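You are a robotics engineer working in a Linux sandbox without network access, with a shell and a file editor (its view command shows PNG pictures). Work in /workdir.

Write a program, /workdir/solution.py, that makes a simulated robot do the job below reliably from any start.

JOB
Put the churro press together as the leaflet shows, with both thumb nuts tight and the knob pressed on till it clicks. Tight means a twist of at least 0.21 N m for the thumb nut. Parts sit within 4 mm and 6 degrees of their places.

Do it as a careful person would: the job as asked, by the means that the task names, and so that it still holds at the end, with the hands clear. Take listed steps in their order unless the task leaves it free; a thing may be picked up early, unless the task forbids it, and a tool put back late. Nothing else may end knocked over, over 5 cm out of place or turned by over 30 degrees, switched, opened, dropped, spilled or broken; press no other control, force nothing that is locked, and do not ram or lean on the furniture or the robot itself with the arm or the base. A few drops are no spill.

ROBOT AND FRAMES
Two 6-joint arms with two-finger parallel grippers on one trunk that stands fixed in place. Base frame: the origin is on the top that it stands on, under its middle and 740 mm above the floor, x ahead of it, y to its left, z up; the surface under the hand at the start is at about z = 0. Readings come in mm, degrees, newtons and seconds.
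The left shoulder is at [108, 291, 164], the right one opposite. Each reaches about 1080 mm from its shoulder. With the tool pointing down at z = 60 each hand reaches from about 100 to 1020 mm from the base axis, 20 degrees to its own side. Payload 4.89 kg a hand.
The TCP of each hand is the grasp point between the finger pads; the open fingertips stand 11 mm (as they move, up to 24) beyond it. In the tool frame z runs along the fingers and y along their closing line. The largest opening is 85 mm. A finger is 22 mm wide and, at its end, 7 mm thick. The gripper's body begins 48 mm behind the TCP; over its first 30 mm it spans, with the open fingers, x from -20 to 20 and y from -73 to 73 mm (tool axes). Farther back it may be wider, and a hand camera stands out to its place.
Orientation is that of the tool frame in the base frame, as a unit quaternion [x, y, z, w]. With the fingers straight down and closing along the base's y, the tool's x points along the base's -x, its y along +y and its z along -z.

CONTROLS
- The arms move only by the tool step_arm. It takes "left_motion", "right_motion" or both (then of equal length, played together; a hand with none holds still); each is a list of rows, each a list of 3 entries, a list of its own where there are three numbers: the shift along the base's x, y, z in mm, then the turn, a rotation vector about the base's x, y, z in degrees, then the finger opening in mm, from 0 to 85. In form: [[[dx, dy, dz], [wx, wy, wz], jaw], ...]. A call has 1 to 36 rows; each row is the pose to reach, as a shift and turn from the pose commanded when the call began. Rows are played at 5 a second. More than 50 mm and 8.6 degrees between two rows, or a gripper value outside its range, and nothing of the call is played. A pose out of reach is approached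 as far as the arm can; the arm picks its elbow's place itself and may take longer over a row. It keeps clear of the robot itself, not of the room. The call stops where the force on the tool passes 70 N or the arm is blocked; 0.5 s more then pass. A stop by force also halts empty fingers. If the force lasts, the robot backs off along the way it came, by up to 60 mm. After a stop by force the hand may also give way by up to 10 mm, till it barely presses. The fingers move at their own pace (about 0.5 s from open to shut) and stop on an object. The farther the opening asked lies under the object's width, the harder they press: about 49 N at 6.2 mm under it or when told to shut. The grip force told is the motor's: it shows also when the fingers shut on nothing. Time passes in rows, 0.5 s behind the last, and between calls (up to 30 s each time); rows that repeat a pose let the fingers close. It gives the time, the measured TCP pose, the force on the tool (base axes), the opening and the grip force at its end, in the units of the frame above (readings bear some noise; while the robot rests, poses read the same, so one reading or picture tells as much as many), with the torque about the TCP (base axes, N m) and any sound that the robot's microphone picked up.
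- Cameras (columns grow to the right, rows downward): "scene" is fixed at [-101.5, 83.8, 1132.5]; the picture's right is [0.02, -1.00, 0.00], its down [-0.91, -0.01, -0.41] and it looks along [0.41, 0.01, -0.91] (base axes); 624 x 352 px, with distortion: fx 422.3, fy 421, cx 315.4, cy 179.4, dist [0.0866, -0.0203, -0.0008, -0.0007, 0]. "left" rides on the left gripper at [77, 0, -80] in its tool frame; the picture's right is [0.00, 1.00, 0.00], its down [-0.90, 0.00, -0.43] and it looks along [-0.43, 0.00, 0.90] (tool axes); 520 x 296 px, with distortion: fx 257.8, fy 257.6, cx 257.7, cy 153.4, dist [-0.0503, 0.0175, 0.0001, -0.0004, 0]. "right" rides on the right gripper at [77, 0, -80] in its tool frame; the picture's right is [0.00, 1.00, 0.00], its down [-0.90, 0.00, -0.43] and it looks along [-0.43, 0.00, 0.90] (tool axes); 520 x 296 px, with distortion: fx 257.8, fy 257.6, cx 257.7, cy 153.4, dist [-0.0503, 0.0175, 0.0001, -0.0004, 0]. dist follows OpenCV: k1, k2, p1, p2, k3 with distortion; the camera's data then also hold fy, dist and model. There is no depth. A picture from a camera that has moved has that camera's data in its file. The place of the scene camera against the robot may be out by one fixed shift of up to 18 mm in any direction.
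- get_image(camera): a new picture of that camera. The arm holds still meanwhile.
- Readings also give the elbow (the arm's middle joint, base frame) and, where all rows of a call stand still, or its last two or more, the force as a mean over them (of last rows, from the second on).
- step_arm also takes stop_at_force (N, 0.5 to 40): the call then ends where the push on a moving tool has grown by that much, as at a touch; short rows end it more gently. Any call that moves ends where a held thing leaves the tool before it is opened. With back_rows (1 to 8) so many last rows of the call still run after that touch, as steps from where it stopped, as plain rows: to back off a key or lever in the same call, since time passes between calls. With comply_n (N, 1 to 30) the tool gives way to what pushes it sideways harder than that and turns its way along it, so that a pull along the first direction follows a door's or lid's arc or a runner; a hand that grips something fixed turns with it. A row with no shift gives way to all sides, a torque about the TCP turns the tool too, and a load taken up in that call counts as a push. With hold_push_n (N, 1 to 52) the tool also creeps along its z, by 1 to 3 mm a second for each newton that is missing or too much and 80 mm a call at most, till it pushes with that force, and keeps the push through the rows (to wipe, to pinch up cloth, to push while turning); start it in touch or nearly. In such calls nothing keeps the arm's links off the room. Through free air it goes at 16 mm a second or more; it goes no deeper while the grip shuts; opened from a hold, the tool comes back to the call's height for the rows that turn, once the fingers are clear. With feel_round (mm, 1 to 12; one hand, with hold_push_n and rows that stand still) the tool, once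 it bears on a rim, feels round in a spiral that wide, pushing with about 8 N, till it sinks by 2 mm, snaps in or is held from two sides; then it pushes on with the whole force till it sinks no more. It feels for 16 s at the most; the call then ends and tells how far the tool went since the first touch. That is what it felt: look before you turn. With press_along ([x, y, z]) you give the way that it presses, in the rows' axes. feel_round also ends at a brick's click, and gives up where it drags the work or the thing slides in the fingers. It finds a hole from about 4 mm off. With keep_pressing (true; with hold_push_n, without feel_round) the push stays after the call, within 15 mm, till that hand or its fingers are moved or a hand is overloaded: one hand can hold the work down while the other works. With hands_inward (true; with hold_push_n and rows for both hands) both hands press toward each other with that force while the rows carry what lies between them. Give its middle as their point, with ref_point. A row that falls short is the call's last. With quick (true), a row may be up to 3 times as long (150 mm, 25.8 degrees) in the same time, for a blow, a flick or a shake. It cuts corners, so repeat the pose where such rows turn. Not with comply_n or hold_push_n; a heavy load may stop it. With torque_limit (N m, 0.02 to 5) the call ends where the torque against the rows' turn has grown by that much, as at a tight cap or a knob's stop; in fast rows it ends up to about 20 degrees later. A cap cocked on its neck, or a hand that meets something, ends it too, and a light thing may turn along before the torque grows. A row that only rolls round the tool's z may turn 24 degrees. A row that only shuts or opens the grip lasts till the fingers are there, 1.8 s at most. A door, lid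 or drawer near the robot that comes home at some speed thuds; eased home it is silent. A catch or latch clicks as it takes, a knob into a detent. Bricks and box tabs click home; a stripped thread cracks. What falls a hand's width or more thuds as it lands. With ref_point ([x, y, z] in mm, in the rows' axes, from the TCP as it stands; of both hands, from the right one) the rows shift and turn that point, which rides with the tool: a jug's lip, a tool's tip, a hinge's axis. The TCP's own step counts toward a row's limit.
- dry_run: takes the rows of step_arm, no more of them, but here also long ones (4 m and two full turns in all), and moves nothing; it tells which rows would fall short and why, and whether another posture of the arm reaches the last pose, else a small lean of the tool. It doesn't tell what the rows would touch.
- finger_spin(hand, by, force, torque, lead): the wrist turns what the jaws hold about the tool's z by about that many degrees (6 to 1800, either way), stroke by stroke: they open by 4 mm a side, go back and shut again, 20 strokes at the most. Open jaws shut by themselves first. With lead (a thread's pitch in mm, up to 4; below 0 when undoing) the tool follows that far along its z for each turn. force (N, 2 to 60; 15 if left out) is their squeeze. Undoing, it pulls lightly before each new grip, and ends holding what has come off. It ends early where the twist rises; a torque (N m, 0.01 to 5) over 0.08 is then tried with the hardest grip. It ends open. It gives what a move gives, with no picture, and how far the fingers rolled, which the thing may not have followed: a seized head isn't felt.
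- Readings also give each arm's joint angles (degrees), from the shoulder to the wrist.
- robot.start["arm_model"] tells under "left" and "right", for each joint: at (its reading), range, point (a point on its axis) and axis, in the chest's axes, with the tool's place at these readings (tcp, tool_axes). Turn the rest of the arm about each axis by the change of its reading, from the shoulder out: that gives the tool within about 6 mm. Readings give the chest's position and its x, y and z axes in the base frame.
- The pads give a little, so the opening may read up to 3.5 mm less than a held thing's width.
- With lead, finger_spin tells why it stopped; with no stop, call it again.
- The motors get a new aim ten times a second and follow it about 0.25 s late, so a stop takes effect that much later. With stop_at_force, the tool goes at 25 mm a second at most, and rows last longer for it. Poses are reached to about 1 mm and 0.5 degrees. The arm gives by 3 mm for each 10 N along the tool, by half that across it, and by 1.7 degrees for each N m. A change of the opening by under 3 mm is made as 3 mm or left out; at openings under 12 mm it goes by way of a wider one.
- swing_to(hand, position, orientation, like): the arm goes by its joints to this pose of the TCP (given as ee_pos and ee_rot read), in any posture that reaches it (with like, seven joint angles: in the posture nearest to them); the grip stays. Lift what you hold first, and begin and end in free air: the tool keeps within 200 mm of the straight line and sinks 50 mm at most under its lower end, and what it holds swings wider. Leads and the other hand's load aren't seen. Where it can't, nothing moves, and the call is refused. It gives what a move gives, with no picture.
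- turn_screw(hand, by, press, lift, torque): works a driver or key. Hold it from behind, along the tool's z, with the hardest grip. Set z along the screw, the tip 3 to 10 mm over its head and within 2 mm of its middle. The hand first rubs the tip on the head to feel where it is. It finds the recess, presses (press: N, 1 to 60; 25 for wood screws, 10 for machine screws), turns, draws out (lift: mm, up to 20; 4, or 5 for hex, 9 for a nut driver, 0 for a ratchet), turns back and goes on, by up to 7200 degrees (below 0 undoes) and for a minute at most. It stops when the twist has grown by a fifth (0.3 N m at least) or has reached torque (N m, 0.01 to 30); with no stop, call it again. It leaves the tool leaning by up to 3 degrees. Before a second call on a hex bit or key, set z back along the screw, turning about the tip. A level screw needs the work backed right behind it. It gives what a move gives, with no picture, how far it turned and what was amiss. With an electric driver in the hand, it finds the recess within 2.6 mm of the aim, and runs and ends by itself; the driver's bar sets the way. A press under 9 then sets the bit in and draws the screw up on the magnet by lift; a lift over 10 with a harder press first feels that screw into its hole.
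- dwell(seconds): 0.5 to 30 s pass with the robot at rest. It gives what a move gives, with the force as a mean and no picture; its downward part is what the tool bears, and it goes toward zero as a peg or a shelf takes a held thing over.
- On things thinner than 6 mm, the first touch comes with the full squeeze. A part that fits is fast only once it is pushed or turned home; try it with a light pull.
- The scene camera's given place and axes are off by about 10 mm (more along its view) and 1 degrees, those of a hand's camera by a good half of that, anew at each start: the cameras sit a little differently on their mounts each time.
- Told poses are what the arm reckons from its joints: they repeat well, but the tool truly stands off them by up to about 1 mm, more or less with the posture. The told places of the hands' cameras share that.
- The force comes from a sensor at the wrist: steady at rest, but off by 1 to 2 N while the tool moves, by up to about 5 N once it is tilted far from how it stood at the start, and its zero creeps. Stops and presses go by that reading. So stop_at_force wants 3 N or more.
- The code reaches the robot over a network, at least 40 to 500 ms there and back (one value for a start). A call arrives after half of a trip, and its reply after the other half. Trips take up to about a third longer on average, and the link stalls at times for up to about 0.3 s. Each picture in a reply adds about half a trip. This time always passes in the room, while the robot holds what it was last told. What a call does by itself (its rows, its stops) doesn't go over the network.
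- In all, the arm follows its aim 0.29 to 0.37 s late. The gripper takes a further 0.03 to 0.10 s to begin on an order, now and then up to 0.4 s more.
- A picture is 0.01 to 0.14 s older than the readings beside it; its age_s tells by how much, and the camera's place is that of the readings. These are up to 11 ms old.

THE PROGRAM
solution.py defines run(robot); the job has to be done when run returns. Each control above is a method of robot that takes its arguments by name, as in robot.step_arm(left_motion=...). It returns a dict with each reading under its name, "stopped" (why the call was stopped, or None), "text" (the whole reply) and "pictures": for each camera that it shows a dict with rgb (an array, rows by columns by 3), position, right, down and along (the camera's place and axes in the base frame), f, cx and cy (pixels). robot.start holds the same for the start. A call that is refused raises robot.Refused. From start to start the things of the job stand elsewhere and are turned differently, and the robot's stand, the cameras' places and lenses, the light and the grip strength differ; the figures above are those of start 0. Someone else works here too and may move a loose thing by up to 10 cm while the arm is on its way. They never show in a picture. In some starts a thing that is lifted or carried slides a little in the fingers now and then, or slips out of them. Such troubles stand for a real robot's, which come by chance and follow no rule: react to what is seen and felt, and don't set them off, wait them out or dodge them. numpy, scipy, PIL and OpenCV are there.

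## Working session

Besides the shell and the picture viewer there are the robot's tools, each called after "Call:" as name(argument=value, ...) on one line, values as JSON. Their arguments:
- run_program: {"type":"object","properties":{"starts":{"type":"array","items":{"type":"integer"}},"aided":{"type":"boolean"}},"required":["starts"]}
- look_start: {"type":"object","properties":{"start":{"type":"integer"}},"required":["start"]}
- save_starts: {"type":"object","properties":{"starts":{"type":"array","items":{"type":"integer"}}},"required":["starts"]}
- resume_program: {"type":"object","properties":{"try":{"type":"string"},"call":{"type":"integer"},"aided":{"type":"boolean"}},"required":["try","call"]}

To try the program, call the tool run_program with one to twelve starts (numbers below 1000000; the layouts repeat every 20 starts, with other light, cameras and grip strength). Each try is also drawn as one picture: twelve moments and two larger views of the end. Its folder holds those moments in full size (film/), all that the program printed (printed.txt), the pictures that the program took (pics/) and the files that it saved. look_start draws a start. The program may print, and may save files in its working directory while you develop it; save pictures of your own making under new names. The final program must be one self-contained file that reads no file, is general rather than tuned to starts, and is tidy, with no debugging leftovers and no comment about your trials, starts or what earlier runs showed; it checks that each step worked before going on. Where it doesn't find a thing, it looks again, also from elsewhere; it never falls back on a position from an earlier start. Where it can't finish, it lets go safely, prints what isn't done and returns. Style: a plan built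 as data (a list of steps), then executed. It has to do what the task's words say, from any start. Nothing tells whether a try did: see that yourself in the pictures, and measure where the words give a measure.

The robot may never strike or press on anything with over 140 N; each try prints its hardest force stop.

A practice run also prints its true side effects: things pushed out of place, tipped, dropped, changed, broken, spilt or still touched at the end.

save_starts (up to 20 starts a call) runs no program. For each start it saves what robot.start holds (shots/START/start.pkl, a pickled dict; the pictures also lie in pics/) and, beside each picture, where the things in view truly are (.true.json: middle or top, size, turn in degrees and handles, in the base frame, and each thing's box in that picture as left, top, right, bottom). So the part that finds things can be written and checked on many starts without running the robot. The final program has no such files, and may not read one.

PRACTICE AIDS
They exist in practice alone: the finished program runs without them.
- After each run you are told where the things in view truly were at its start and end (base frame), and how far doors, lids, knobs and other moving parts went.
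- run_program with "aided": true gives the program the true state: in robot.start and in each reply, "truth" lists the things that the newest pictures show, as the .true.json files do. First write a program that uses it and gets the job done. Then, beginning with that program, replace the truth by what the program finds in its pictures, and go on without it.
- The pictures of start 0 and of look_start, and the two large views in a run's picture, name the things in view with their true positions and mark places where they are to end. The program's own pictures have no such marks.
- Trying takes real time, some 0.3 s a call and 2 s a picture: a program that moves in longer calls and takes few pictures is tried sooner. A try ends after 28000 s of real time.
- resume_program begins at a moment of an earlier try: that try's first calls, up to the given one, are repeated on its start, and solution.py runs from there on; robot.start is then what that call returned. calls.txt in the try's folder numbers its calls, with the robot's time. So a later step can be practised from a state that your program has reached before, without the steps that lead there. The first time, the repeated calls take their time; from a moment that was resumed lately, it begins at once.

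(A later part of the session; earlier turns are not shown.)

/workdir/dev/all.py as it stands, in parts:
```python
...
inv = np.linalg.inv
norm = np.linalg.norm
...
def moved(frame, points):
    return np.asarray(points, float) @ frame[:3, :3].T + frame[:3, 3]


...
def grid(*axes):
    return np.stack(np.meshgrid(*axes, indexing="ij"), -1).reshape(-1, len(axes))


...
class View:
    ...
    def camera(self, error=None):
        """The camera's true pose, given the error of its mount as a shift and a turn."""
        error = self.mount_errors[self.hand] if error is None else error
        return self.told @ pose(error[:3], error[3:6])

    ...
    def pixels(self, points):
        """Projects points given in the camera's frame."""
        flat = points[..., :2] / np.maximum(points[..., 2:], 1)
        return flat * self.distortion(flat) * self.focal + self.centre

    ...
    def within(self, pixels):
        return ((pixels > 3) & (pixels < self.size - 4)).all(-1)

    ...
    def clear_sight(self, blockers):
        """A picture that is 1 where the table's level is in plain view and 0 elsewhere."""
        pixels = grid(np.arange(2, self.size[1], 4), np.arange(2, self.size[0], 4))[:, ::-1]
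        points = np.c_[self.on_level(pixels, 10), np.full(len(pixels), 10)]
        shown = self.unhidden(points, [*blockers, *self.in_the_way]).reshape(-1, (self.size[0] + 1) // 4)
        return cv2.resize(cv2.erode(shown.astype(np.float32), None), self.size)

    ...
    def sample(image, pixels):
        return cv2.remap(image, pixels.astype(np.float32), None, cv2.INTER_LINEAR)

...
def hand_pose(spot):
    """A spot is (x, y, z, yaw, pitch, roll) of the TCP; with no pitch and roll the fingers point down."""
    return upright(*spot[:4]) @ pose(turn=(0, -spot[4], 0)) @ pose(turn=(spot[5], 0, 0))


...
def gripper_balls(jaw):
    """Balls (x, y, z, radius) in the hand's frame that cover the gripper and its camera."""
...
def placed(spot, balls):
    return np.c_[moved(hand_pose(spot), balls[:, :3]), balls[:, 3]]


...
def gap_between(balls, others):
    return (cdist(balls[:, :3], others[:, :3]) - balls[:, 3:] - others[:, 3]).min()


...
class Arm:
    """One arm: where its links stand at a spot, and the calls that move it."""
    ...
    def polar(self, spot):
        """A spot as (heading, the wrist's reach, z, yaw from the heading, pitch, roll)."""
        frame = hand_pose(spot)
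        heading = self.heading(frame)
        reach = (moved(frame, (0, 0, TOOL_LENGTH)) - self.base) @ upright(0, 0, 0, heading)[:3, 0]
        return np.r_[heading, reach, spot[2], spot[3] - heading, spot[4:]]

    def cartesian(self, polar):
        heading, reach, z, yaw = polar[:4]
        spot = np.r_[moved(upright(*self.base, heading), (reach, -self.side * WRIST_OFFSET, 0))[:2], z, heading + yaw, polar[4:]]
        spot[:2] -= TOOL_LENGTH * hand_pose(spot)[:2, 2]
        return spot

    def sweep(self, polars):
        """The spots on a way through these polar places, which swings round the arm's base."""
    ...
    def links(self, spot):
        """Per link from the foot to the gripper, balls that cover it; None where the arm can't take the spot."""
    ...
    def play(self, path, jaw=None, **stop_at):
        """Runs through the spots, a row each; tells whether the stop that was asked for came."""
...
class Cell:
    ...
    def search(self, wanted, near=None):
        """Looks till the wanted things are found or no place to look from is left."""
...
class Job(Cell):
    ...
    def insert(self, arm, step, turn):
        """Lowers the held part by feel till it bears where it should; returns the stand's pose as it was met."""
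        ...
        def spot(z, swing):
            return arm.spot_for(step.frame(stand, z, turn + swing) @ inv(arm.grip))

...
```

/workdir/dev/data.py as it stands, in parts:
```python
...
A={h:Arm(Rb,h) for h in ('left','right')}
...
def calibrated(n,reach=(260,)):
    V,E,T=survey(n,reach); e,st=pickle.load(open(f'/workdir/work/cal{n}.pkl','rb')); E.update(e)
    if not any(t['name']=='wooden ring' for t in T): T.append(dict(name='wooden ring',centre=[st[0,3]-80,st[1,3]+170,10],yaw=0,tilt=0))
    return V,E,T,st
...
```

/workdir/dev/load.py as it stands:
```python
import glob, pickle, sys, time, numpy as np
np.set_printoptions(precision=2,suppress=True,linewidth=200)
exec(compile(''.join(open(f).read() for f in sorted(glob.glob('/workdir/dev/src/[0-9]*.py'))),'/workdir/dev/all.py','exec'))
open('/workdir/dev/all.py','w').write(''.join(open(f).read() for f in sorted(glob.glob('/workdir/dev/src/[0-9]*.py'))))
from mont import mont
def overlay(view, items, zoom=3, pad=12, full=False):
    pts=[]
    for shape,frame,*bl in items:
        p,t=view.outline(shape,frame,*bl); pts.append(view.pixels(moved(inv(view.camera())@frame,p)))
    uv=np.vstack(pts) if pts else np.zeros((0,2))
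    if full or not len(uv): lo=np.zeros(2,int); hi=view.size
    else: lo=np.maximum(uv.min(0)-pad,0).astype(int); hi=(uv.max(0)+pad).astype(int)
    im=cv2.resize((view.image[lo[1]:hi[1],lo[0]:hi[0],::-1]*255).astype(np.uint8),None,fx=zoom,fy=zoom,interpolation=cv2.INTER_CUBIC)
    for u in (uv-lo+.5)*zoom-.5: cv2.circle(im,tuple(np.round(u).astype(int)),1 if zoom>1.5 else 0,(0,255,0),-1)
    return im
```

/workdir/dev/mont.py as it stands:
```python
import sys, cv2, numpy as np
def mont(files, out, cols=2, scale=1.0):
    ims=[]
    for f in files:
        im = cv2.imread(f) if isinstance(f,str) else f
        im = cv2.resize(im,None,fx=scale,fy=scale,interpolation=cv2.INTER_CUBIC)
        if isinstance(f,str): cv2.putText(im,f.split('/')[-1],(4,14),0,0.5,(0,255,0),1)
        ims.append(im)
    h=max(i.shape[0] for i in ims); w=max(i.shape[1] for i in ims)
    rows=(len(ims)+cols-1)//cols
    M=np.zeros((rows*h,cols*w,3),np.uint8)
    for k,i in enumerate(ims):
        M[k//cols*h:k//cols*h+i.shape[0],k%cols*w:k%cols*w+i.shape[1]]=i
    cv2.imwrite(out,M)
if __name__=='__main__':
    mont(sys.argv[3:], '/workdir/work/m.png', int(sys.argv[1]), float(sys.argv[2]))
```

```bash
cd /workdir/dev; cat > tr.py <<'EOF'
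import pickle,sys,glob
for d in sys.argv[1:]:
    S=pickle.load(open(f'/workdir/runs/{d}/shots.pkl','rb')); last={}
    for i,s in enumerate(S):
        for t in s['truth'] or ():
            if t.get('tilt',0)>3 and t['centre'][2]<120:
                k=(t['name'],t['tilt'],tuple(t['centre']))
                if k not in last: last[k]=1; print(d,i,{k:v for k,v in t.items() if k!='box'})
EOF
python tr.py 023_start{1,4,5,6,7,10} | cut -c1-230 | head -40; cd ../runs; grep -h CHECK_GRIP 023_start*/log.txt | awk '{gsub(/[\[\]]/," "); d=$4-$8; if (d>2||d<-2||$2>2||$2<-2) print}' | head -20
```

```text
023_start1 55 {'name': 'plunger', 'centre': [240.0, 217.0, 14.0], 'size': [43.0, 43.0, 165.0], 'yaw': -39.0, 'tilt': 96, 'foot_top_z': [-17.0, 45.0]}
023_start4 25 {'name': 'press barrel', 'centre': [500.0, 510.0, 26.0], 'size': [51.0, 51.0, 100.0], 'yaw': 120.0, 'tilt': 90, 'foot_top_z': [-10.0, 61.0]}
023_start5 24 {'name': 'star nozzle', 'centre': [462.0, 31.0, 15.0], 'size': [50.0, 50.0, 23.0], 'yaw': 67.0, 'tilt': 45, 'foot_top_z': [-16.0, 46.0]}
023_start5 32 {'name': 'star nozzle', 'centre': [460.0, 32.0, 15.0], 'size': [50.0, 50.0, 23.0], 'yaw': 52.0, 'tilt': 45, 'foot_top_z': [-16.0, 46.0]}
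023_start5 53 {'name': 'star nozzle', 'centre': [460.0, 31.0, 15.0], 'size': [50.0, 50.0, 23.0], 'yaw': 49.0, 'tilt': 45, 'foot_top_z': [-16.0, 46.0]}
023_start5 71 {'name': 'star nozzle', 'centre': [460.0, 31.0, 50.0], 'size': [50.0, 50.0, 23.0], 'yaw': 49.0, 'tilt': 44, 'foot_top_z': [19.0, 81.0]}
023_start5 72 {'name': 'star nozzle', 'centre': [361.0, -101.0, 39.0], 'size': [50.0, 50.0, 23.0], 'yaw': 28.0, 'tilt': 12, 'foot_top_z': [21.0, 58.0]}
023_start5 73 {'name': 'star nozzle', 'centre': [364.0, -114.0, 15.0], 'size': [50.0, 50.0, 23.0], 'yaw': 40.0, 'tilt': 45, 'foot_top_z': [-16.0, 46.0]}
023_start6 43 {'name': 'press barrel', 'centre': [81.0, 115.0, 26.0], 'size': [51.0, 51.0, 100.0], 'yaw': 90.0, 'tilt': 90, 'foot_top_z': [-5.0, 57.0]}
023_start7 40 {'name': 'plunger', 'centre': [348.0, 586.0, 14.0], 'size': [43.0, 43.0, 165.0], 'yaw': 76.0, 'tilt': 96, 'foot_top_z': [-25.0, 53.0]}
023_start7 41 {'name': 'plunger', 'centre': [349.0, 588.0, 14.0], 'size': [43.0, 43.0, 165.0], 'yaw': 77.0, 'tilt': 96, 'foot_top_z': [-25.0, 53.0]}
023_start10 25 {'name': 'press barrel', 'centre': [222.0, 148.0, 26.0], 'size': [51.0, 51.0, 100.0], 'yaw': 163.0, 'tilt': 90, 'foot_top_z': [-9.0, 60.0]}
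CHECK_GRIP    -0.8    0.7 -174.8  y0.0 l0.5 nominal -154.7 err  -0.2  0.5  0.5  tilt 0 yaw -23.0 
CHECK_GRIP    -1.     0.6 -173.6  y0.0 l0.3 nominal -154.7 err  -0.3 -0.1  1.5  tilt 0 yaw -34.0 
CHECK_GRIP    7.   -0.  -32.7  y0.0 l25.0 nominal -38.2 err  -3.5  1.2  0.6  tilt 44 yaw 49.0 
CHECK_GRIP    6.9  -0.  -32.5  y-0.0 l25.0 nominal -38.2 err  -2.1  1.2  3.   tilt 12 yaw 28.0 
CHECK_GRIP    2.6  -0.1 -35.9  y0.0 l9.1 nominal -38.2 err   0.   0.3 -0.2  tilt 0 yaw -144.0 
CHECK_GRIP    3.   -0.2 -36.2  y0.0 l9.1 nominal -38.2 err  -0.6  0.4  0.2  tilt 0 yaw -65.0 
CHECK_GRIP    3.   -0.2 -36.1  y0.0 l9.1 nominal -38.2 err  -0.6  0.2 -0.3  tilt 1 yaw -55.0 
CHECK_GRIP   -2.4  -0.2 -34.7  y0.0 l0.0 nominal -37.1 err  -1.9 -0.8  2.8  tilt 0 yaw 57.0 
CHECK_GRIP    2.    0.1 -41.2  y-0.0 l0.0 nominal -37.1 err   1.3  1.1 -4.4  tilt 0 yaw 171.0 
```

```bash
cd /workdir/runs; grep -v '^REFINE\|^SIGHT' 023_start1/log.txt | grep -B9 -A6 -m1 '174.8' | cut -c1-200; grep -h CHECK_GRIP 023_start{1,2,3,4,5,6,7,8,9,10}/log.txt | awk '{gsub(/[\[\]]/," "); printf "%s(%.1f,%.1f) ", $8, $2, $4-$8}'; echo; grep -B3 'fell short' 023_start3/log.txt | head -12 | cut -c1-200; grep -i 'out of reach' 023_start3/calls.txt | head -3; grep -m3 -B4 'leant' 023_start7/log.txt | cut -c1-220 | head -12
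```

```text
  #63 170.3 r n8 {'stop_at_force': 6.0} [118.8, 277.8, 200.3] F [0.0, 0.1, 0.3] T [-0.02, -0.01, -0.01] w 34.5 0.0  
  #64 pic 22 right
  #65 172.1 r n1  [118.8, 277.8, 200.4] F [-0.1, -0.1, 0.1] T [0.01, -0.02, 0.0] w 34.5 0.2  
  #66 175.0 r n10 {'stop_at_force': 6.0} [118.5, 277.7, 155.1] F [0.0, 0.2, 0.1] T [-0.03, -0.02, -0.01] w 34.5 0.2  
  #67 pic 23 right
  #68 176.7 r n1  [118.5, 277.7, 155.1] F [0.0, 0.3, 0.0] T [-0.04, -0.01, 0.0] w 34.5 0.0  
  #69 178.8 r n2  [118.8, 277.2, 155.2] F [0.0, 0.0, 0.8] T [0.02, 0.0, -0.01] w 10.0 25.7  
  #70 181.1 r n7 {'stop_at_force': 15} [118.6, 277.3, 189.8] F [-0.4, -0.1, -1.0] T [0.02, -0.06, -0.02] w 10.0 25.5  
  #71 pic 24 right
CHECK_GRIP [  -0.8    0.7 -174.8] y0.0 l0.5 nominal -154.7 err [-0.2  0.5  0.5] tilt 0 yaw -23.0 
  #72 184.2 r n7  [159.6, 109.3, 204.6] F [-0.2, 0.2, -0.4] T [-0.04, -0.04, -0.01] w 10.0 25.7  
  #73 pic 25 right
CHECK_GRIP [  -1.     0.6 -173.6] y0.0 l0.3 nominal -154.7 err [-0.3 -0.1  1.5] tilt 0 yaw -34.0 
  #74 188.2 r n16 {'stop_at_force': 5} [160.4, 110.6, 175.3] F [-0.1, -0.2, 0.7] T [0.02, -0.04, -0.01] w 10.0 25.9 stopped in row 13 (right hand): the force on the tool changed by as mu 
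  #75 189.8 r n2  [160.4, 110.6, 175.3] F [-0.2, 0.1, 0.3] T [-0.01, -0.05, -0.01] w 22.0 0.1  
  #76 192.2 r n7 {'stop_at_force': 12} [160.1, 110.4, 210.2] F [-0.2, 0.0, -0.3] T [0.0, -0.05, -0.02] w 22.0 0.0  
-38.2(-0.2,0.7) -38.2(-0.2,0.7) -154.7(-0.8,-20.1) -154.7(-1.0,-18.9) -91.2(-0.9,1.1) -91.2(-0.7,1.2) -91.2(-0.8,1.4) -91.2(-0.9,1.6) -154.7(-0.6,0.2) -38.2(-0.4,0.4) -38.2(-0.5,0.4) -91.2(-0.8,1.4) -91.2(-1.0,1.7) -154.7(0.2,1.0) -154.7(-0.1,1.7) -26.2(0.2,-0.9) -26.2(0.2,-0.6) -27.9(-0.8,0.1) -27.9(-1.0,0.6) -27.9(-0.3,0.2) -27.9(-0.7,0.8) -37.1(-0.5,0.5) -37.1(-0.6,0.6) -38.2(-0.3,-0.2) -38.2(-0.5,0.1) -91.2(-0.8,-0.1) -91.2(-1.0,0.0) -154.7(0.2,-0.6) -154.7(0.0,-0.1) -38.2(-0.1,-0.7) -38.2(-0.3,-0.4) -91.2(-0.6,1.0) -154.7(-1.2,1.5) -154.7(-0.8,0.5) -38.2(-0.1,-0.5) -38.2(7.0,5.5) -38.2(6.9,5.7) -38.2(2.6,2.3) -38.2(3.0,2.0) -38.2(3.0,2.1) -38.2(-0.3,0.0) -38.2(-0.5,0.2) -91.2(-1.3,0.6) -38.2(-0.2,0.2) -38.2(0.8,0.1) -91.2(-0.8,1.8) -91.2(-0.9,1.7) -154.7(0.4,-1.5) -38.2(0.5,-1.5) -38.2(0.4,-1.4) -91.2(-1.1,0.4) -91.2(-1.0,0.3) -154.7(0.3,-1.5) -154.7(-0.0,-1.2) -26.2(-0.1,-0.5) -26.2(-0.1,-0.6) -27.9(0.3,-0.5) -27.9(0.5,-0.8) -27.9(-0.7,0.6) -27.9(-0.8,0.7) -37.1(-2.4,2.4) -37.1(-0.4,0.4) -38.2(0.3,-0.8) -38.2(0.1,-0.5) -91.2(-1.6,1.1) -91.2(-1.7,1.3) -154.7(0.2,-0.9) -154.7(-0.1,-0.1) -26.2(0.1,-1.5) -26.2(0.0,-1.2) -27.9(1.0,-1.6) -27.9(-0.0,-0.2) -27.9(-0.1,-0.1) -27.9(-0.3,0.5) -37.1(2.0,-4.1) -37.1(0.1,0.5) -38.2(-0.2,0.0) -38.2(-0.4,0.4) -91.2(-0.9,0.4) 
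SIGHT yoke err [0.2 0.1 0. ] tilt 0 yaw 101.0 
  #110 240.2 r n1  [261.0, -551.5, 45.6] F [0.1, 0.4, 0.3] T [-0.04, 0.02, 0.0] w 55.5 0.0  
  #111 241.7 r n4 {'stop_at_force': 6.0} [261.0, -551.7, 37.8] F [-0.5, 0.3, -0.2] T [-0.03, -0.08, 0.0] w 55.5 0.0  {'right hand out of reach, approached as far as the arm can': "row 3 (row 3: the ar
yoke over the rod and the studs: the right arm fell short
--
SIGHT yoke err [-0.2  0.5  0. ] tilt 0 yaw 101.0 
  #121 261.4 r n1  [261.5, -551.7, 45.6] F [-0.4, 0.3, 0.3] T [-0.03, -0.05, 0.0] w 55.5 0.0  
  #122 262.8 r n4 {'stop_at_force': 6.0} [261.2, -551.2, 38.0] F [0.0, 0.6, 0.2] T [-0.06, 0.0, 0.0] w 55.5 0.0  {'right hand out of reach, approached as far as the arm can': "row 3 (row 3: the arm wo
yoke over the rod and the studs: the right arm fell short
--
SIGHT yoke err [-0.   0.8  0. ] tilt 0 yaw 101.0 
  #132 282.2 r n1  [261.4, -551.2, 45.5] F [-0.3, 0.4, 0.2] T [-0.04, -0.02, 0.0] w 55.5 0.0  
    thumb nut [536.7 -63.8   0. ] y0.0 l0.0
    thumb nut [399.1   5.7   0. ] y0.0 l0.0
    knob [219.4 -29.7   0. ] y0.0 l0.0 
PLAN barrel left turn 300 slant 0 goal [311.7 100.4  79.7] y-55.1 l0.0 park 13 
  #74 202.9 r n13  [49.7, -188.2, 493.8] F [0.5, -0.1, -0.1] T [0.05, 0.08, 0.02] w 85.2 0.0 stopped in row 13 (right hand): the arm was blocked (forearm on someth {'the right forearm leant on something, up to 26 N': '',
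  #75 210.8 l n34  [322.8, 84.1, 253.7] F [1.4, -1.4, -0.3] T [0.22, 0.17, 0.01] w 85.2 0.0  {'the right forearm leant on something, up to 17 N': '', 'stops so far': 1}
  #76 pic 26 left
  #77 214.7 l n12  [247.4, 102.7, 241.6] F [-0.2, -0.2, -0.4] T [0.03, -0.03, 0.0] w 85.2 0.1  {'the right forearm leant on something, up to 15 N': '', 'stops so far': 1}
```

View /workdir/runs/023_start6/film.png

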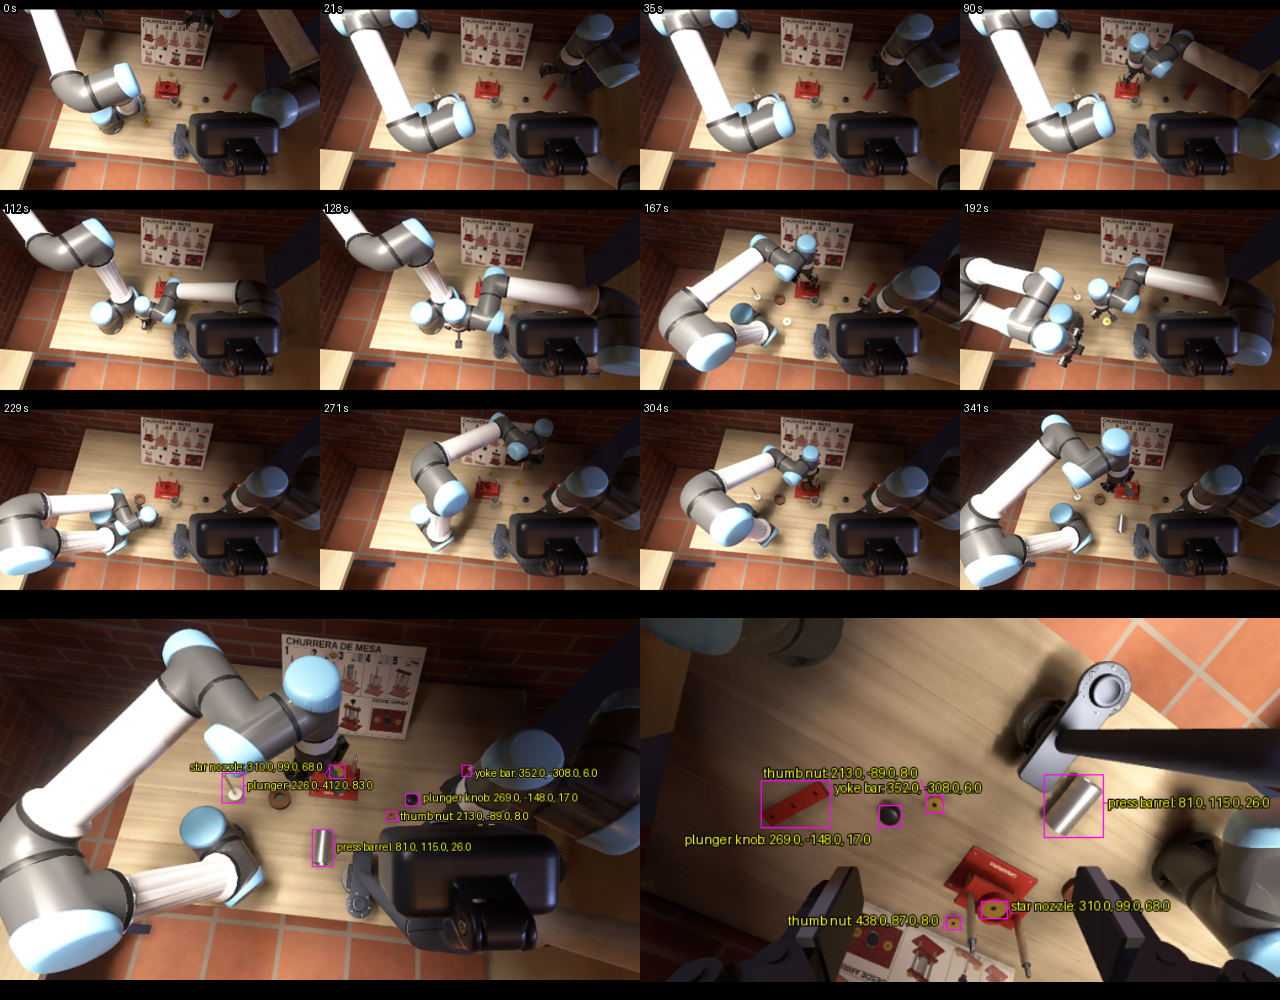

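```bash
cd /workdir/runs; grep -h -m1 'out of reach' 023_start3/log.txt | cut -c130-600; grep -h -m1 -B2 'out of reach' 023_start6/log.txt | cut -c1-600;  grep -h -m1 -B3 'was blocked' 023_start6/log.txt | cut -c1-400;  grep -h -m1 -B3 'was blocked' 023_start8/log.txt | cut -c1-400; grep -v '^  #' 023_start7/printed.txt | tail -3; head -c 600 023_start7/calls.txt; python - <<'EOF'
import pickle
for n,c in ((7,74),(6,80),(8,100)):
    S=pickle.load(open(f'/workdir/runs/023_start{n}/shots.pkl','rb'))
    if n==7:
        s=[s for s in S if s['call']>c][0]; print({k:v for k,v in s['reading'].items() if k.startswith('right') })
EOF
```

```text
 out of reach, approached as far as the arm can': "row 3 (row 3: the arm would meet the robot's body; short by 7.0 mm and 0.0 degrees)"}
SIGHT nozzle err [ 0.3 -0.5 -0.5] tilt 0 yaw -144.0 
  #65 173.4 l n1  [85.9, 202.5, 234.9] F [0.0, -0.3, -0.6] T [0.03, 0.02, 0.01] w 74.3 0.1  {'hardest press of base, trunk or arm so far': '38 N', 'stops so far': 1}
  #66 179.7 l n36 {'stop_at_force': 6.0} [85.9, 202.9, 101.7] F [0.2, 0.4, 0.5] T [-0.06, 0.04, 0.03] w 74.3 0.1  {'left hand out of reach, approached as far as the arm can': "row 28 (row 28: the arm would meet the robot's body; short by 4.0 mm and 0.0 degrees)", 'hardest press of base, trunk or arm so far': '38 N', 'stops so far': 1}
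    thumb nut [437.1  86.5   0. ] y0.0 l0.0
    knob [ 268.4 -149.1    0. ] y0.0 l0.0 
PLAN nozzle left turn 315 slant 0 goal [309.6  99.1  70.1] y-54.9 l0.0 park 14 [10s]
  #53 147.8 r n14  [35.3, -140.7, 472.1] F [-0.2, -0.6, 0.3] T [0.09, -0.05, 0.0] w 53.2 0.0 stopped in row 14 (right hand): the arm was blocked (forearm on someth {'the right forearm leant on something, up to 45 N': '', 'hardest press of base, trunk or arm so far': '38 N', 'stops so far': 1}
REFINE plunger [260.8  51.2  79.4] y90.0 l0.0 merit 0.61 n69 
Done: plunger into the barrel
PLAN yoke left turn 180 slant 0 goal [260.8  50.5 179.7] y-89.9 l0.0 park 14 
  #103 208.2 r n14  [-58.3, -224.8, 495.2] F [0.3, -0.7, -0.2] T [0.11, 0.04, -0.02] w 85.0 0.0 stopped in row 14 (right hand): the arm was blocked; the commanded pos {'the right forearm leant on something, up to 55 N': '', 'stops so far': 1}
plunger into the barrel: the plunger slipped out of the fingers
Stopping: the plunger is nowhere to be seen. Not done: plunger into the barrel; yoke over the rod and the studs; first thumb nut tight; second thumb nut tight; knob pressed onto the rod
 done 2
1 1.6 s step_arm
2 4.8 s step_arm
3 8.9 s step_arm
4 9.3 s get_image
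5 12.6 s step_arm
6 13.0 s get_image
7 16.3 s step_arm
8 16.6 s get_image
9 19.9 s step_arm
10 20.3 s get_image
11 23.6 s step_arm
12 24.0 s get_image
13 28.1 s step_arm
14 28.4 s get_image
15 31.8 s step_arm
16 32.1 s get_image
17 35.5 s step_arm
18 35.8 s get_image
19 39.1 s step_arm
20 39.5 s get_image
21 42.8 s step_arm
22 43.1 s get_image
23 80.6 s step_arm
24 81.0 s get_image
25 85.0 s step_arm
26 85.3 s get_image
27 88.8 s step_arm
28 89.2 s get_image
29 93.2 s step_arm
30 93.5 s get_image
31 98.0 s step_arm
32 98.3 s {'right_ee_pos': [49.5, -188.4, 494.0], 'right_ee_rot': [0.934, -0.359, 0.0, -0.005], 'right_contact_force': [0.6, 0.1, -0.1], 'right_wrist_torque': [0.02, 0.08, 0.02], 'right_grip_width': 85.2, 'right_grip_force': 0.1, 'right_joint angles': [57.2, -34.1, 0.0, 90.1, 56.5, 89.9, -80.8], 'right_elbow': [-75.1, -615.9, 516.2]}
```

View /workdir/runs/023_start7/film.png

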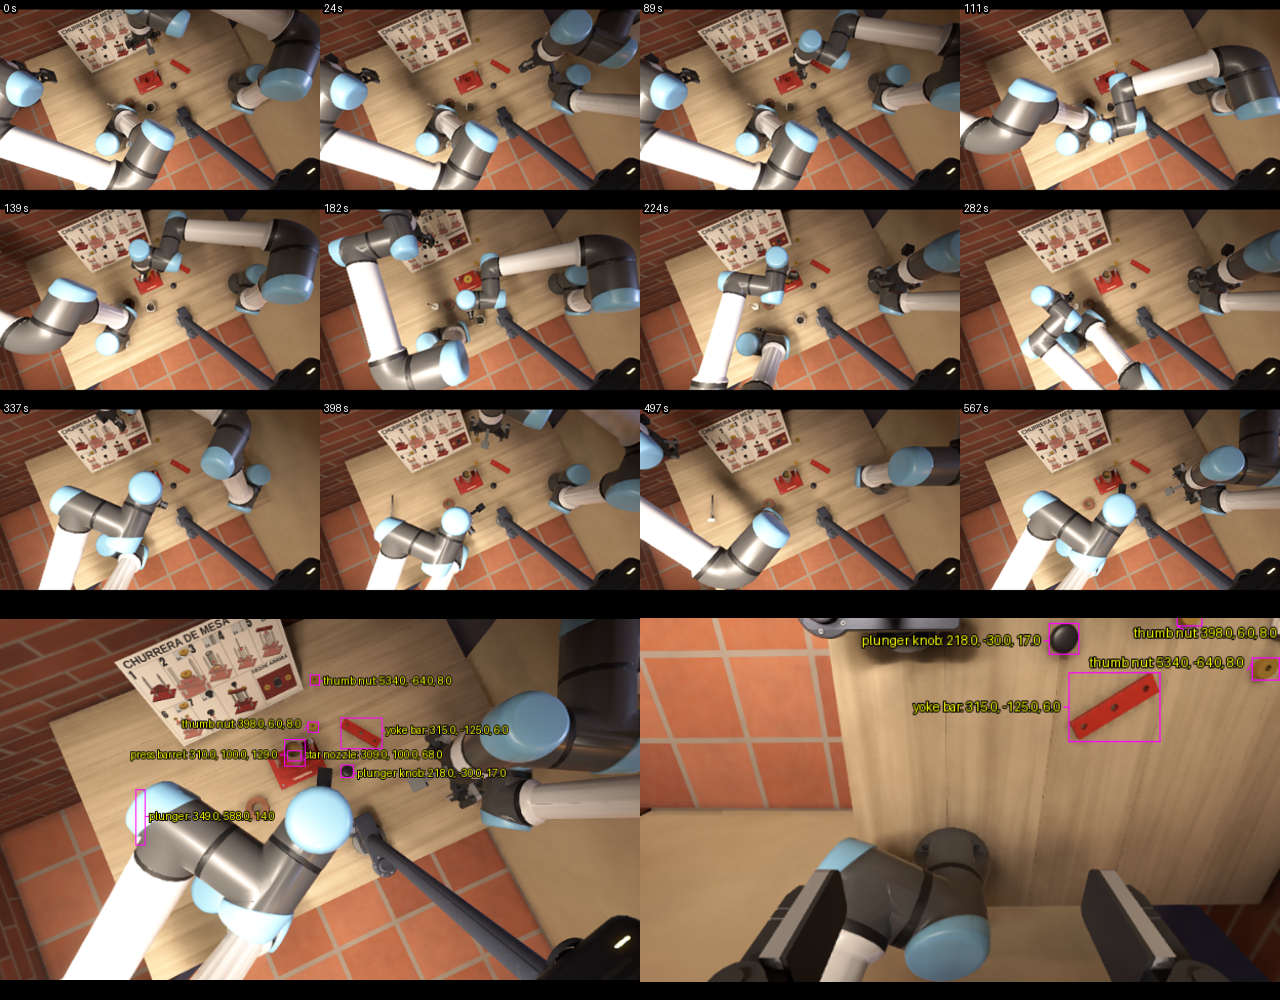

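```bash
cd /workdir/dev; export OMP_NUM_THREADS=1; cat rect.py | head -30; cat > w1.py <<'EOF'
from data import *
for n,c in ((7,74),(6,53),(8,103)):
    S=pickle.load(open(f'/workdir/runs/023_start{n}/shots.pkl','rb'))
    s=[s for s in S if s['call']>c][0]; print(n,s['call'],{k:v for k,v in s['reading'].items() if k in('right_elbow','right_ee_pos','right_joint angles')})
ims=[]
for n in (0,6,7,8):
    V,E,T,st=calibrated(n,(260,460))
    xs,ys=np.arange(900,-500,-3.),np.arange(1100,-1100,-3.)
    P=grid(xs,ys,[0]); acc=[];W=[]
    for v in V:
        loc=moved(inv(v.camera()),P); px=v.pixels(loc); ok=v.within(px)&(loc[:,2]>0)&(norm(loc[:,:2],axis=1)<1.3*loc[:,2])
        px=px.reshape(len(xs),len(ys),2); w=v.sample(v.clear_sight([]),px)*ok.reshape(px.shape[:2]); im=v.sample(v.image,px); im[w<.5]=np.nan; acc.append(im)
    im=np.nan_to_num(np.nanmedian(acc,0))[...,::-1]; im=np.ascontiguousarray((im*255).astype(np.uint8))
    for d in (-840,-700,840,700): 
        c=int((1100-(st[1,3]+d))/3); im[::6,c]=(0,255,0)
    ims.append(im)
cv2.imwrite('/workdir/work/m.png',np.vstack([np.hstack(ims[:2]),np.hstack(ims[2:])]))
EOF
python w1.py 2>&1 | grep -v Warn
```

```text
from dims import *
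out=[]
for i in (0,3,11,13,16,7):
    pic=pickle.load(open(f'/workdir/shots/{i}/start.pkl','rb'))['pictures']['scene']
    xs=np.arange(900,-400,-4.); ys=np.arange(1000,-1000,-4.)
    X,Y=np.meshgrid(xs,ys,indexing='ij')
    uv=proj(pic,np.zeros(6),np.c_[X.ravel(),Y.ravel(),0*X.ravel()]).reshape(*X.shape,2).astype(np.float32)
    im=cv2.remap(pic['rgb'][...,::-1].copy(),uv,None,cv2.INTER_LINEAR)
    for x in range(-400,901,200): cv2.line(im,(0,(900-x)//4),(500,(900-x)//4),(0,255,0) if x else (255,255,0),1)
    for y in range(-1000,1001,200): cv2.line(im,((1000-y)//4,0),((1000-y)//4,325),(0,255,0) if y else (255,255,0),1)
    cv2.putText(im,str(i),(5,20),0,.7,(255,255,255),2); out.append(im)
mont(out,'/workdir/work/m.png',3)
S4=pickle.load(open('/workdir/runs/004_start0/shots.pkl','rb'))
print(S4[24]['reading']['right_elbow'],S4[24]['reading']['right_joint angles'],S4[25]['reading']['right_elbow'],S4[25]['reading']['right_joint angles'])
  im=np.nan_to_num(np.nanmedian(acc,0))[...,::-1]; im=np.ascontiguousarray((im*255).astype(np.uint8))
7 76 {'right_ee_pos': [49.5, -188.4, 494.0], 'right_joint angles': [57.2, -34.1, 0.0, 90.1, 56.5, 89.9, -80.8], 'right_elbow': [-75.1, -615.9, 516.2]}
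6 55 {'right_ee_pos': [35.4, -140.8, 472.1], 'right_joint angles': [66.5, -28.8, 0.0, 91.9, 63.4, 90.0, -78.6], 'right_elbow': [-28.0, -605.2, 535.9]}
8 107 {'right_ee_pos': [-58.2, -224.7, 495.2], 'right_joint angles': [86.0, -34.1, 0.0, 89.8, 55.9, 90.6, -149.2], 'right_elbow': [35.9, -657.1, 515.8]}
```

View /workdir/work/m.png

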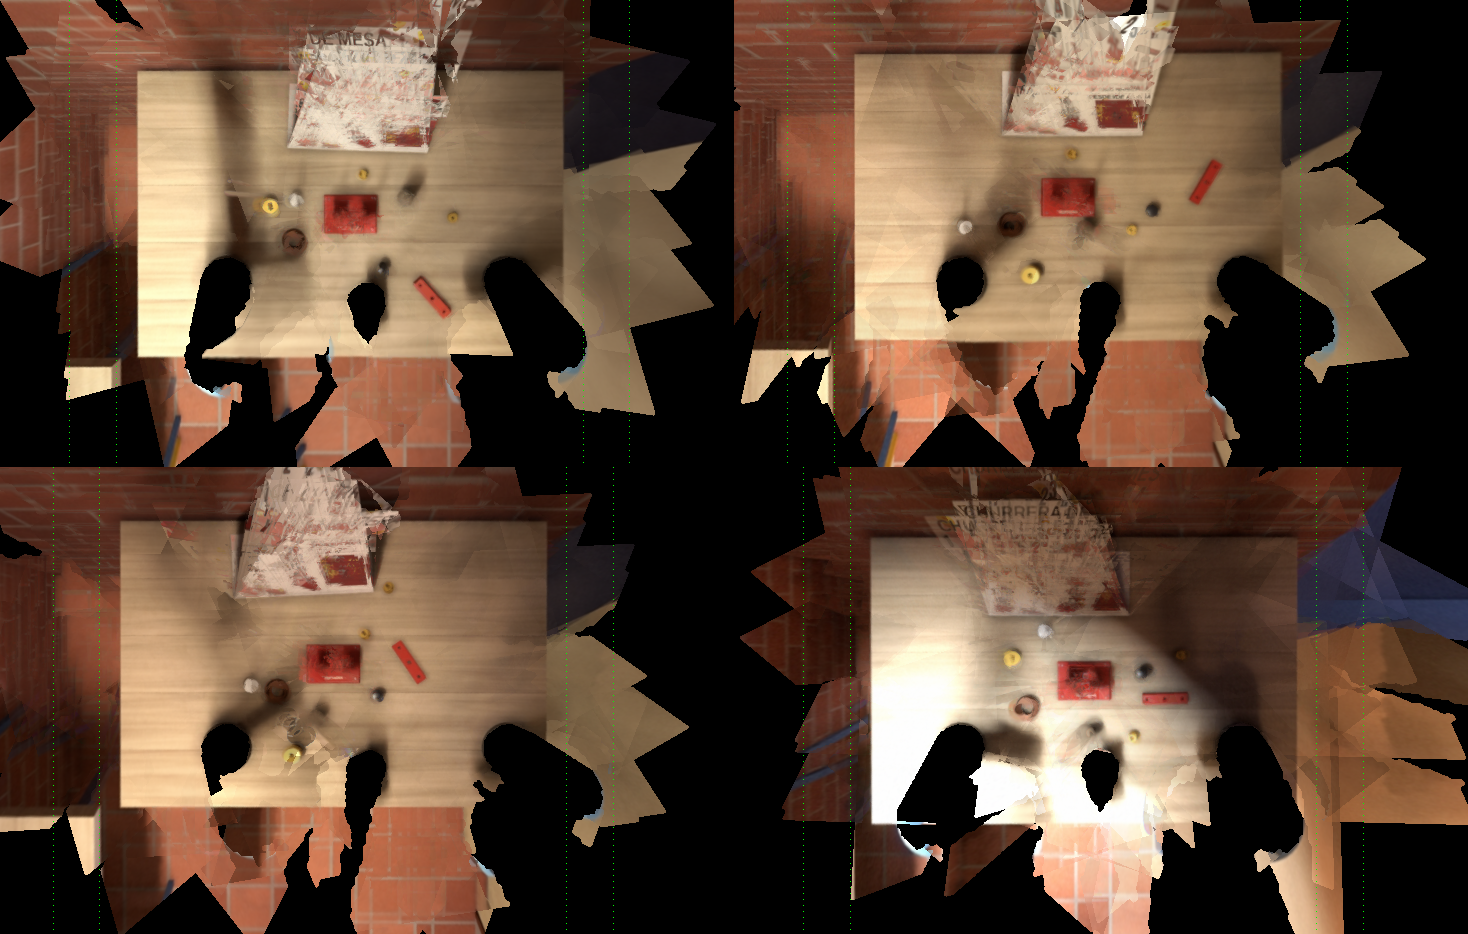

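```bash
cd /workdir/dev; cat > /workdir/solution.py <<'EOF'
import sys; sys.path.insert(0,'/workdir/dev')
from load import *
def run(robot):
    rng=np.random.default_rng(0); out=[]
    R=Arm(robot,'right'); Lf=Arm(robot,'left')
    st=R.polar(R.spot); R.play(R.sweep([st,np.r_[0,430,360,0,0,0]]))
    st=Lf.polar(Lf.spot); Lf.play(Lf.sweep([st,np.r_[20,500,400,0,0,0]]))
    t0=time.time()
    while time.time()-t0<420 and len(out)<700:
        pitch=rng.choice([0,0,0,25,-25,45,-45,55,-55]); yaw=rng.uniform(-160,160); z=rng.choice([25,40,90,155,230,300]); head=rng.uniform(-20,20); jaw=rng.choice([34,56,74])
        if R.links(R.cartesian(np.r_[head,440,z,yaw,pitch,0])) is None: continue
        reaches=np.arange(440,100,-12.)
        P=[np.r_[0,430,360,0,0,0]+k/5*(np.r_[head,440,z,yaw,pitch,0]-np.r_[0,430,360,0,0,0]) for k in range(1,6)]+[np.r_[head,r,z,yaw,pitch,0] for r in reaches]
        path=[R.cartesian(p) for p in P]; back=hand_pose(R.spot)[:3,:3].T
        rows=[[(s[:3]-R.spot[:3]).tolist(),Rotation.from_matrix(hand_pose(s)[:3,:3]@back).as_rotvec(degrees=True).tolist(),float(jaw)] for s in path]
        try: r=robot.dry_run(right_motion=rows)
        except robot.Refused as e: print('ref',str(e)[:100]); continue
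        out.append((P,jaw,r['text']))
    pickle.dump(out,open('/workdir/work/dry2.pkl','wb')); print(len(out)); print(out[0][2][:900])
EOF
```

```text
(no output)
```

Call:
run_program(starts=[3], aided=true)

```text
start 3: the program ran to its end; ended at 154 s after 702 calls; force stops 0; side effects: none; picture: runs/024_start3/film.png
truly, at the start (base frame, mm): star nozzle middle [252.0, -84.0, 12.0], turned 25.0 degrees; press barrel middle [490.0, -182.0, 50.0], turned -97.0 degrees; plunger middle [293.0, 187.0, 83.0], turned -92.0 degrees; yoke bar middle [261.0, -552.0, 6.0], turned 101.0 degrees; thumb nut middle [452.0, -34.0, 8.0], turned 100.0 degrees; thumb nut middle [445.0, -363.0, 8.0], turned -93.0 degrees; plunger knob middle [213.0, -264.0, 17.0], turned 24.0 degrees; leaflet middle [668.0, -124.0, 133.0], turned -89.0 degrees; wooden ring middle [280.0, 20.0, 10.0], turned -90.0 degrees
truly, at the end (base frame, mm): star nozzle middle [252.0, -84.0, 12.0], turned 25.0 degrees; press barrel middle [490.0, -182.0, 50.0], turned -97.0 degrees; plunger middle [293.0, 187.0, 83.0], turned -92.0 degrees; yoke bar middle [261.0, -552.0, 6.0], turned 101.0 degrees; thumb nut middle [452.0, -34.0, 8.0], turned 100.0 degrees; thumb nut middle [445.0, -363.0, 8.0], turned -93.0 degrees; plunger knob middle [213.0, -264.0, 17.0], turned 24.0 degrees; leaflet middle [668.0, -124.0, 133.0], turned -89.0 degrees
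700
right hand would fall short: row 26, 27, 28, 29, 30, 31, 32, 33, 34 (row 26: the arm would meet the robot's body; short by 11.0 mm and 0.0 degrees; no clear posture reaches the last pose from here; it does with the tool turned by [0.0, 9.0, -12.0] degrees about the base axes)
```

```bash
cd /workdir/dev; export OMP_NUM_THREADS=1; cat > d2.py <<'EOF'
from data import *
import re, collections
D=pickle.load(open('/workdir/work/dry2.pkl','rb')); R=A['right']
why=collections.Counter(); rows=[]
def gaps(s,jaw):
    L=R.links(s)
    if L is None: return None
    hand=placed(s,gripper_balls(float(jaw))); parts=[L[5],L[6],L[7],hand]
    return np.array([[gap_between(p,l) for l in L[:5]] for p in parts])
for P,jaw,text in D:
    m=re.search(r'\(row (\d+): ([^;]*);',text)
    k=int(m[1])-1 if m else len(P); why[m and m[2]]+=1
    if k<6: continue
    if k<len(P):
        g=gaps(R.cartesian(P[k]),jaw); g0=gaps(R.cartesian(P[k-1]),jaw)
        if g is None: continue
        rows.append((P[k],m[2],g,g0))
print(why, len(rows))
mask=np.ones((4,5),bool); mask[0,4]=mask[1,4]=False
by=collections.defaultdict(list)
for p,w,g,g0 in rows:
    gm=np.where(mask,g,999); i=np.unravel_index(gm.argmin(),gm.shape); by[i,w[:25]].append((gm.min(),p))
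for k,v in sorted(by.items()):
    x=np.array([a for a,_ in v]); print(('w1','w2','w3','hand')[k[0][0]],('foot','shoulder','upper','elbow','fore')[k[0][1]],k[1],len(v),np.percentile(x,[0,10,50,90,100]).round(),v[x.argmax()][1].round())
EOF
python d2.py
```

```text
Counter({"the arm would meet the robot's body": 511, None: 189}) 434
w1 foot the arm would meet the ro 245 [23. 26. 31. 37. 50.] [-16. 236.  25.  51.  55.   0.]
w2 upper the arm would meet the ro 7 [28. 34. 39. 41. 41.] [  9. 212.  40. -15.  55.   0.]
w3 fore the arm would meet the ro 1 [46. 46. 46. 46. 46.] [ -9. 224.  40. -36.  55.   0.]
hand foot the arm would meet the ro 33 [ 5. 10. 20. 34. 38.] [  -3.  212.   90. -114.   45.    0.]
hand shoulder the arm would meet the ro 139 [-8.  5. 21. 32. 42.] [  6. 152. 155.  66.   0.   0.]
hand fore the arm would meet the ro 9 [ 9. 13. 27. 32. 37.] [ 10. 200.  90.  82. -45.   0.]
```

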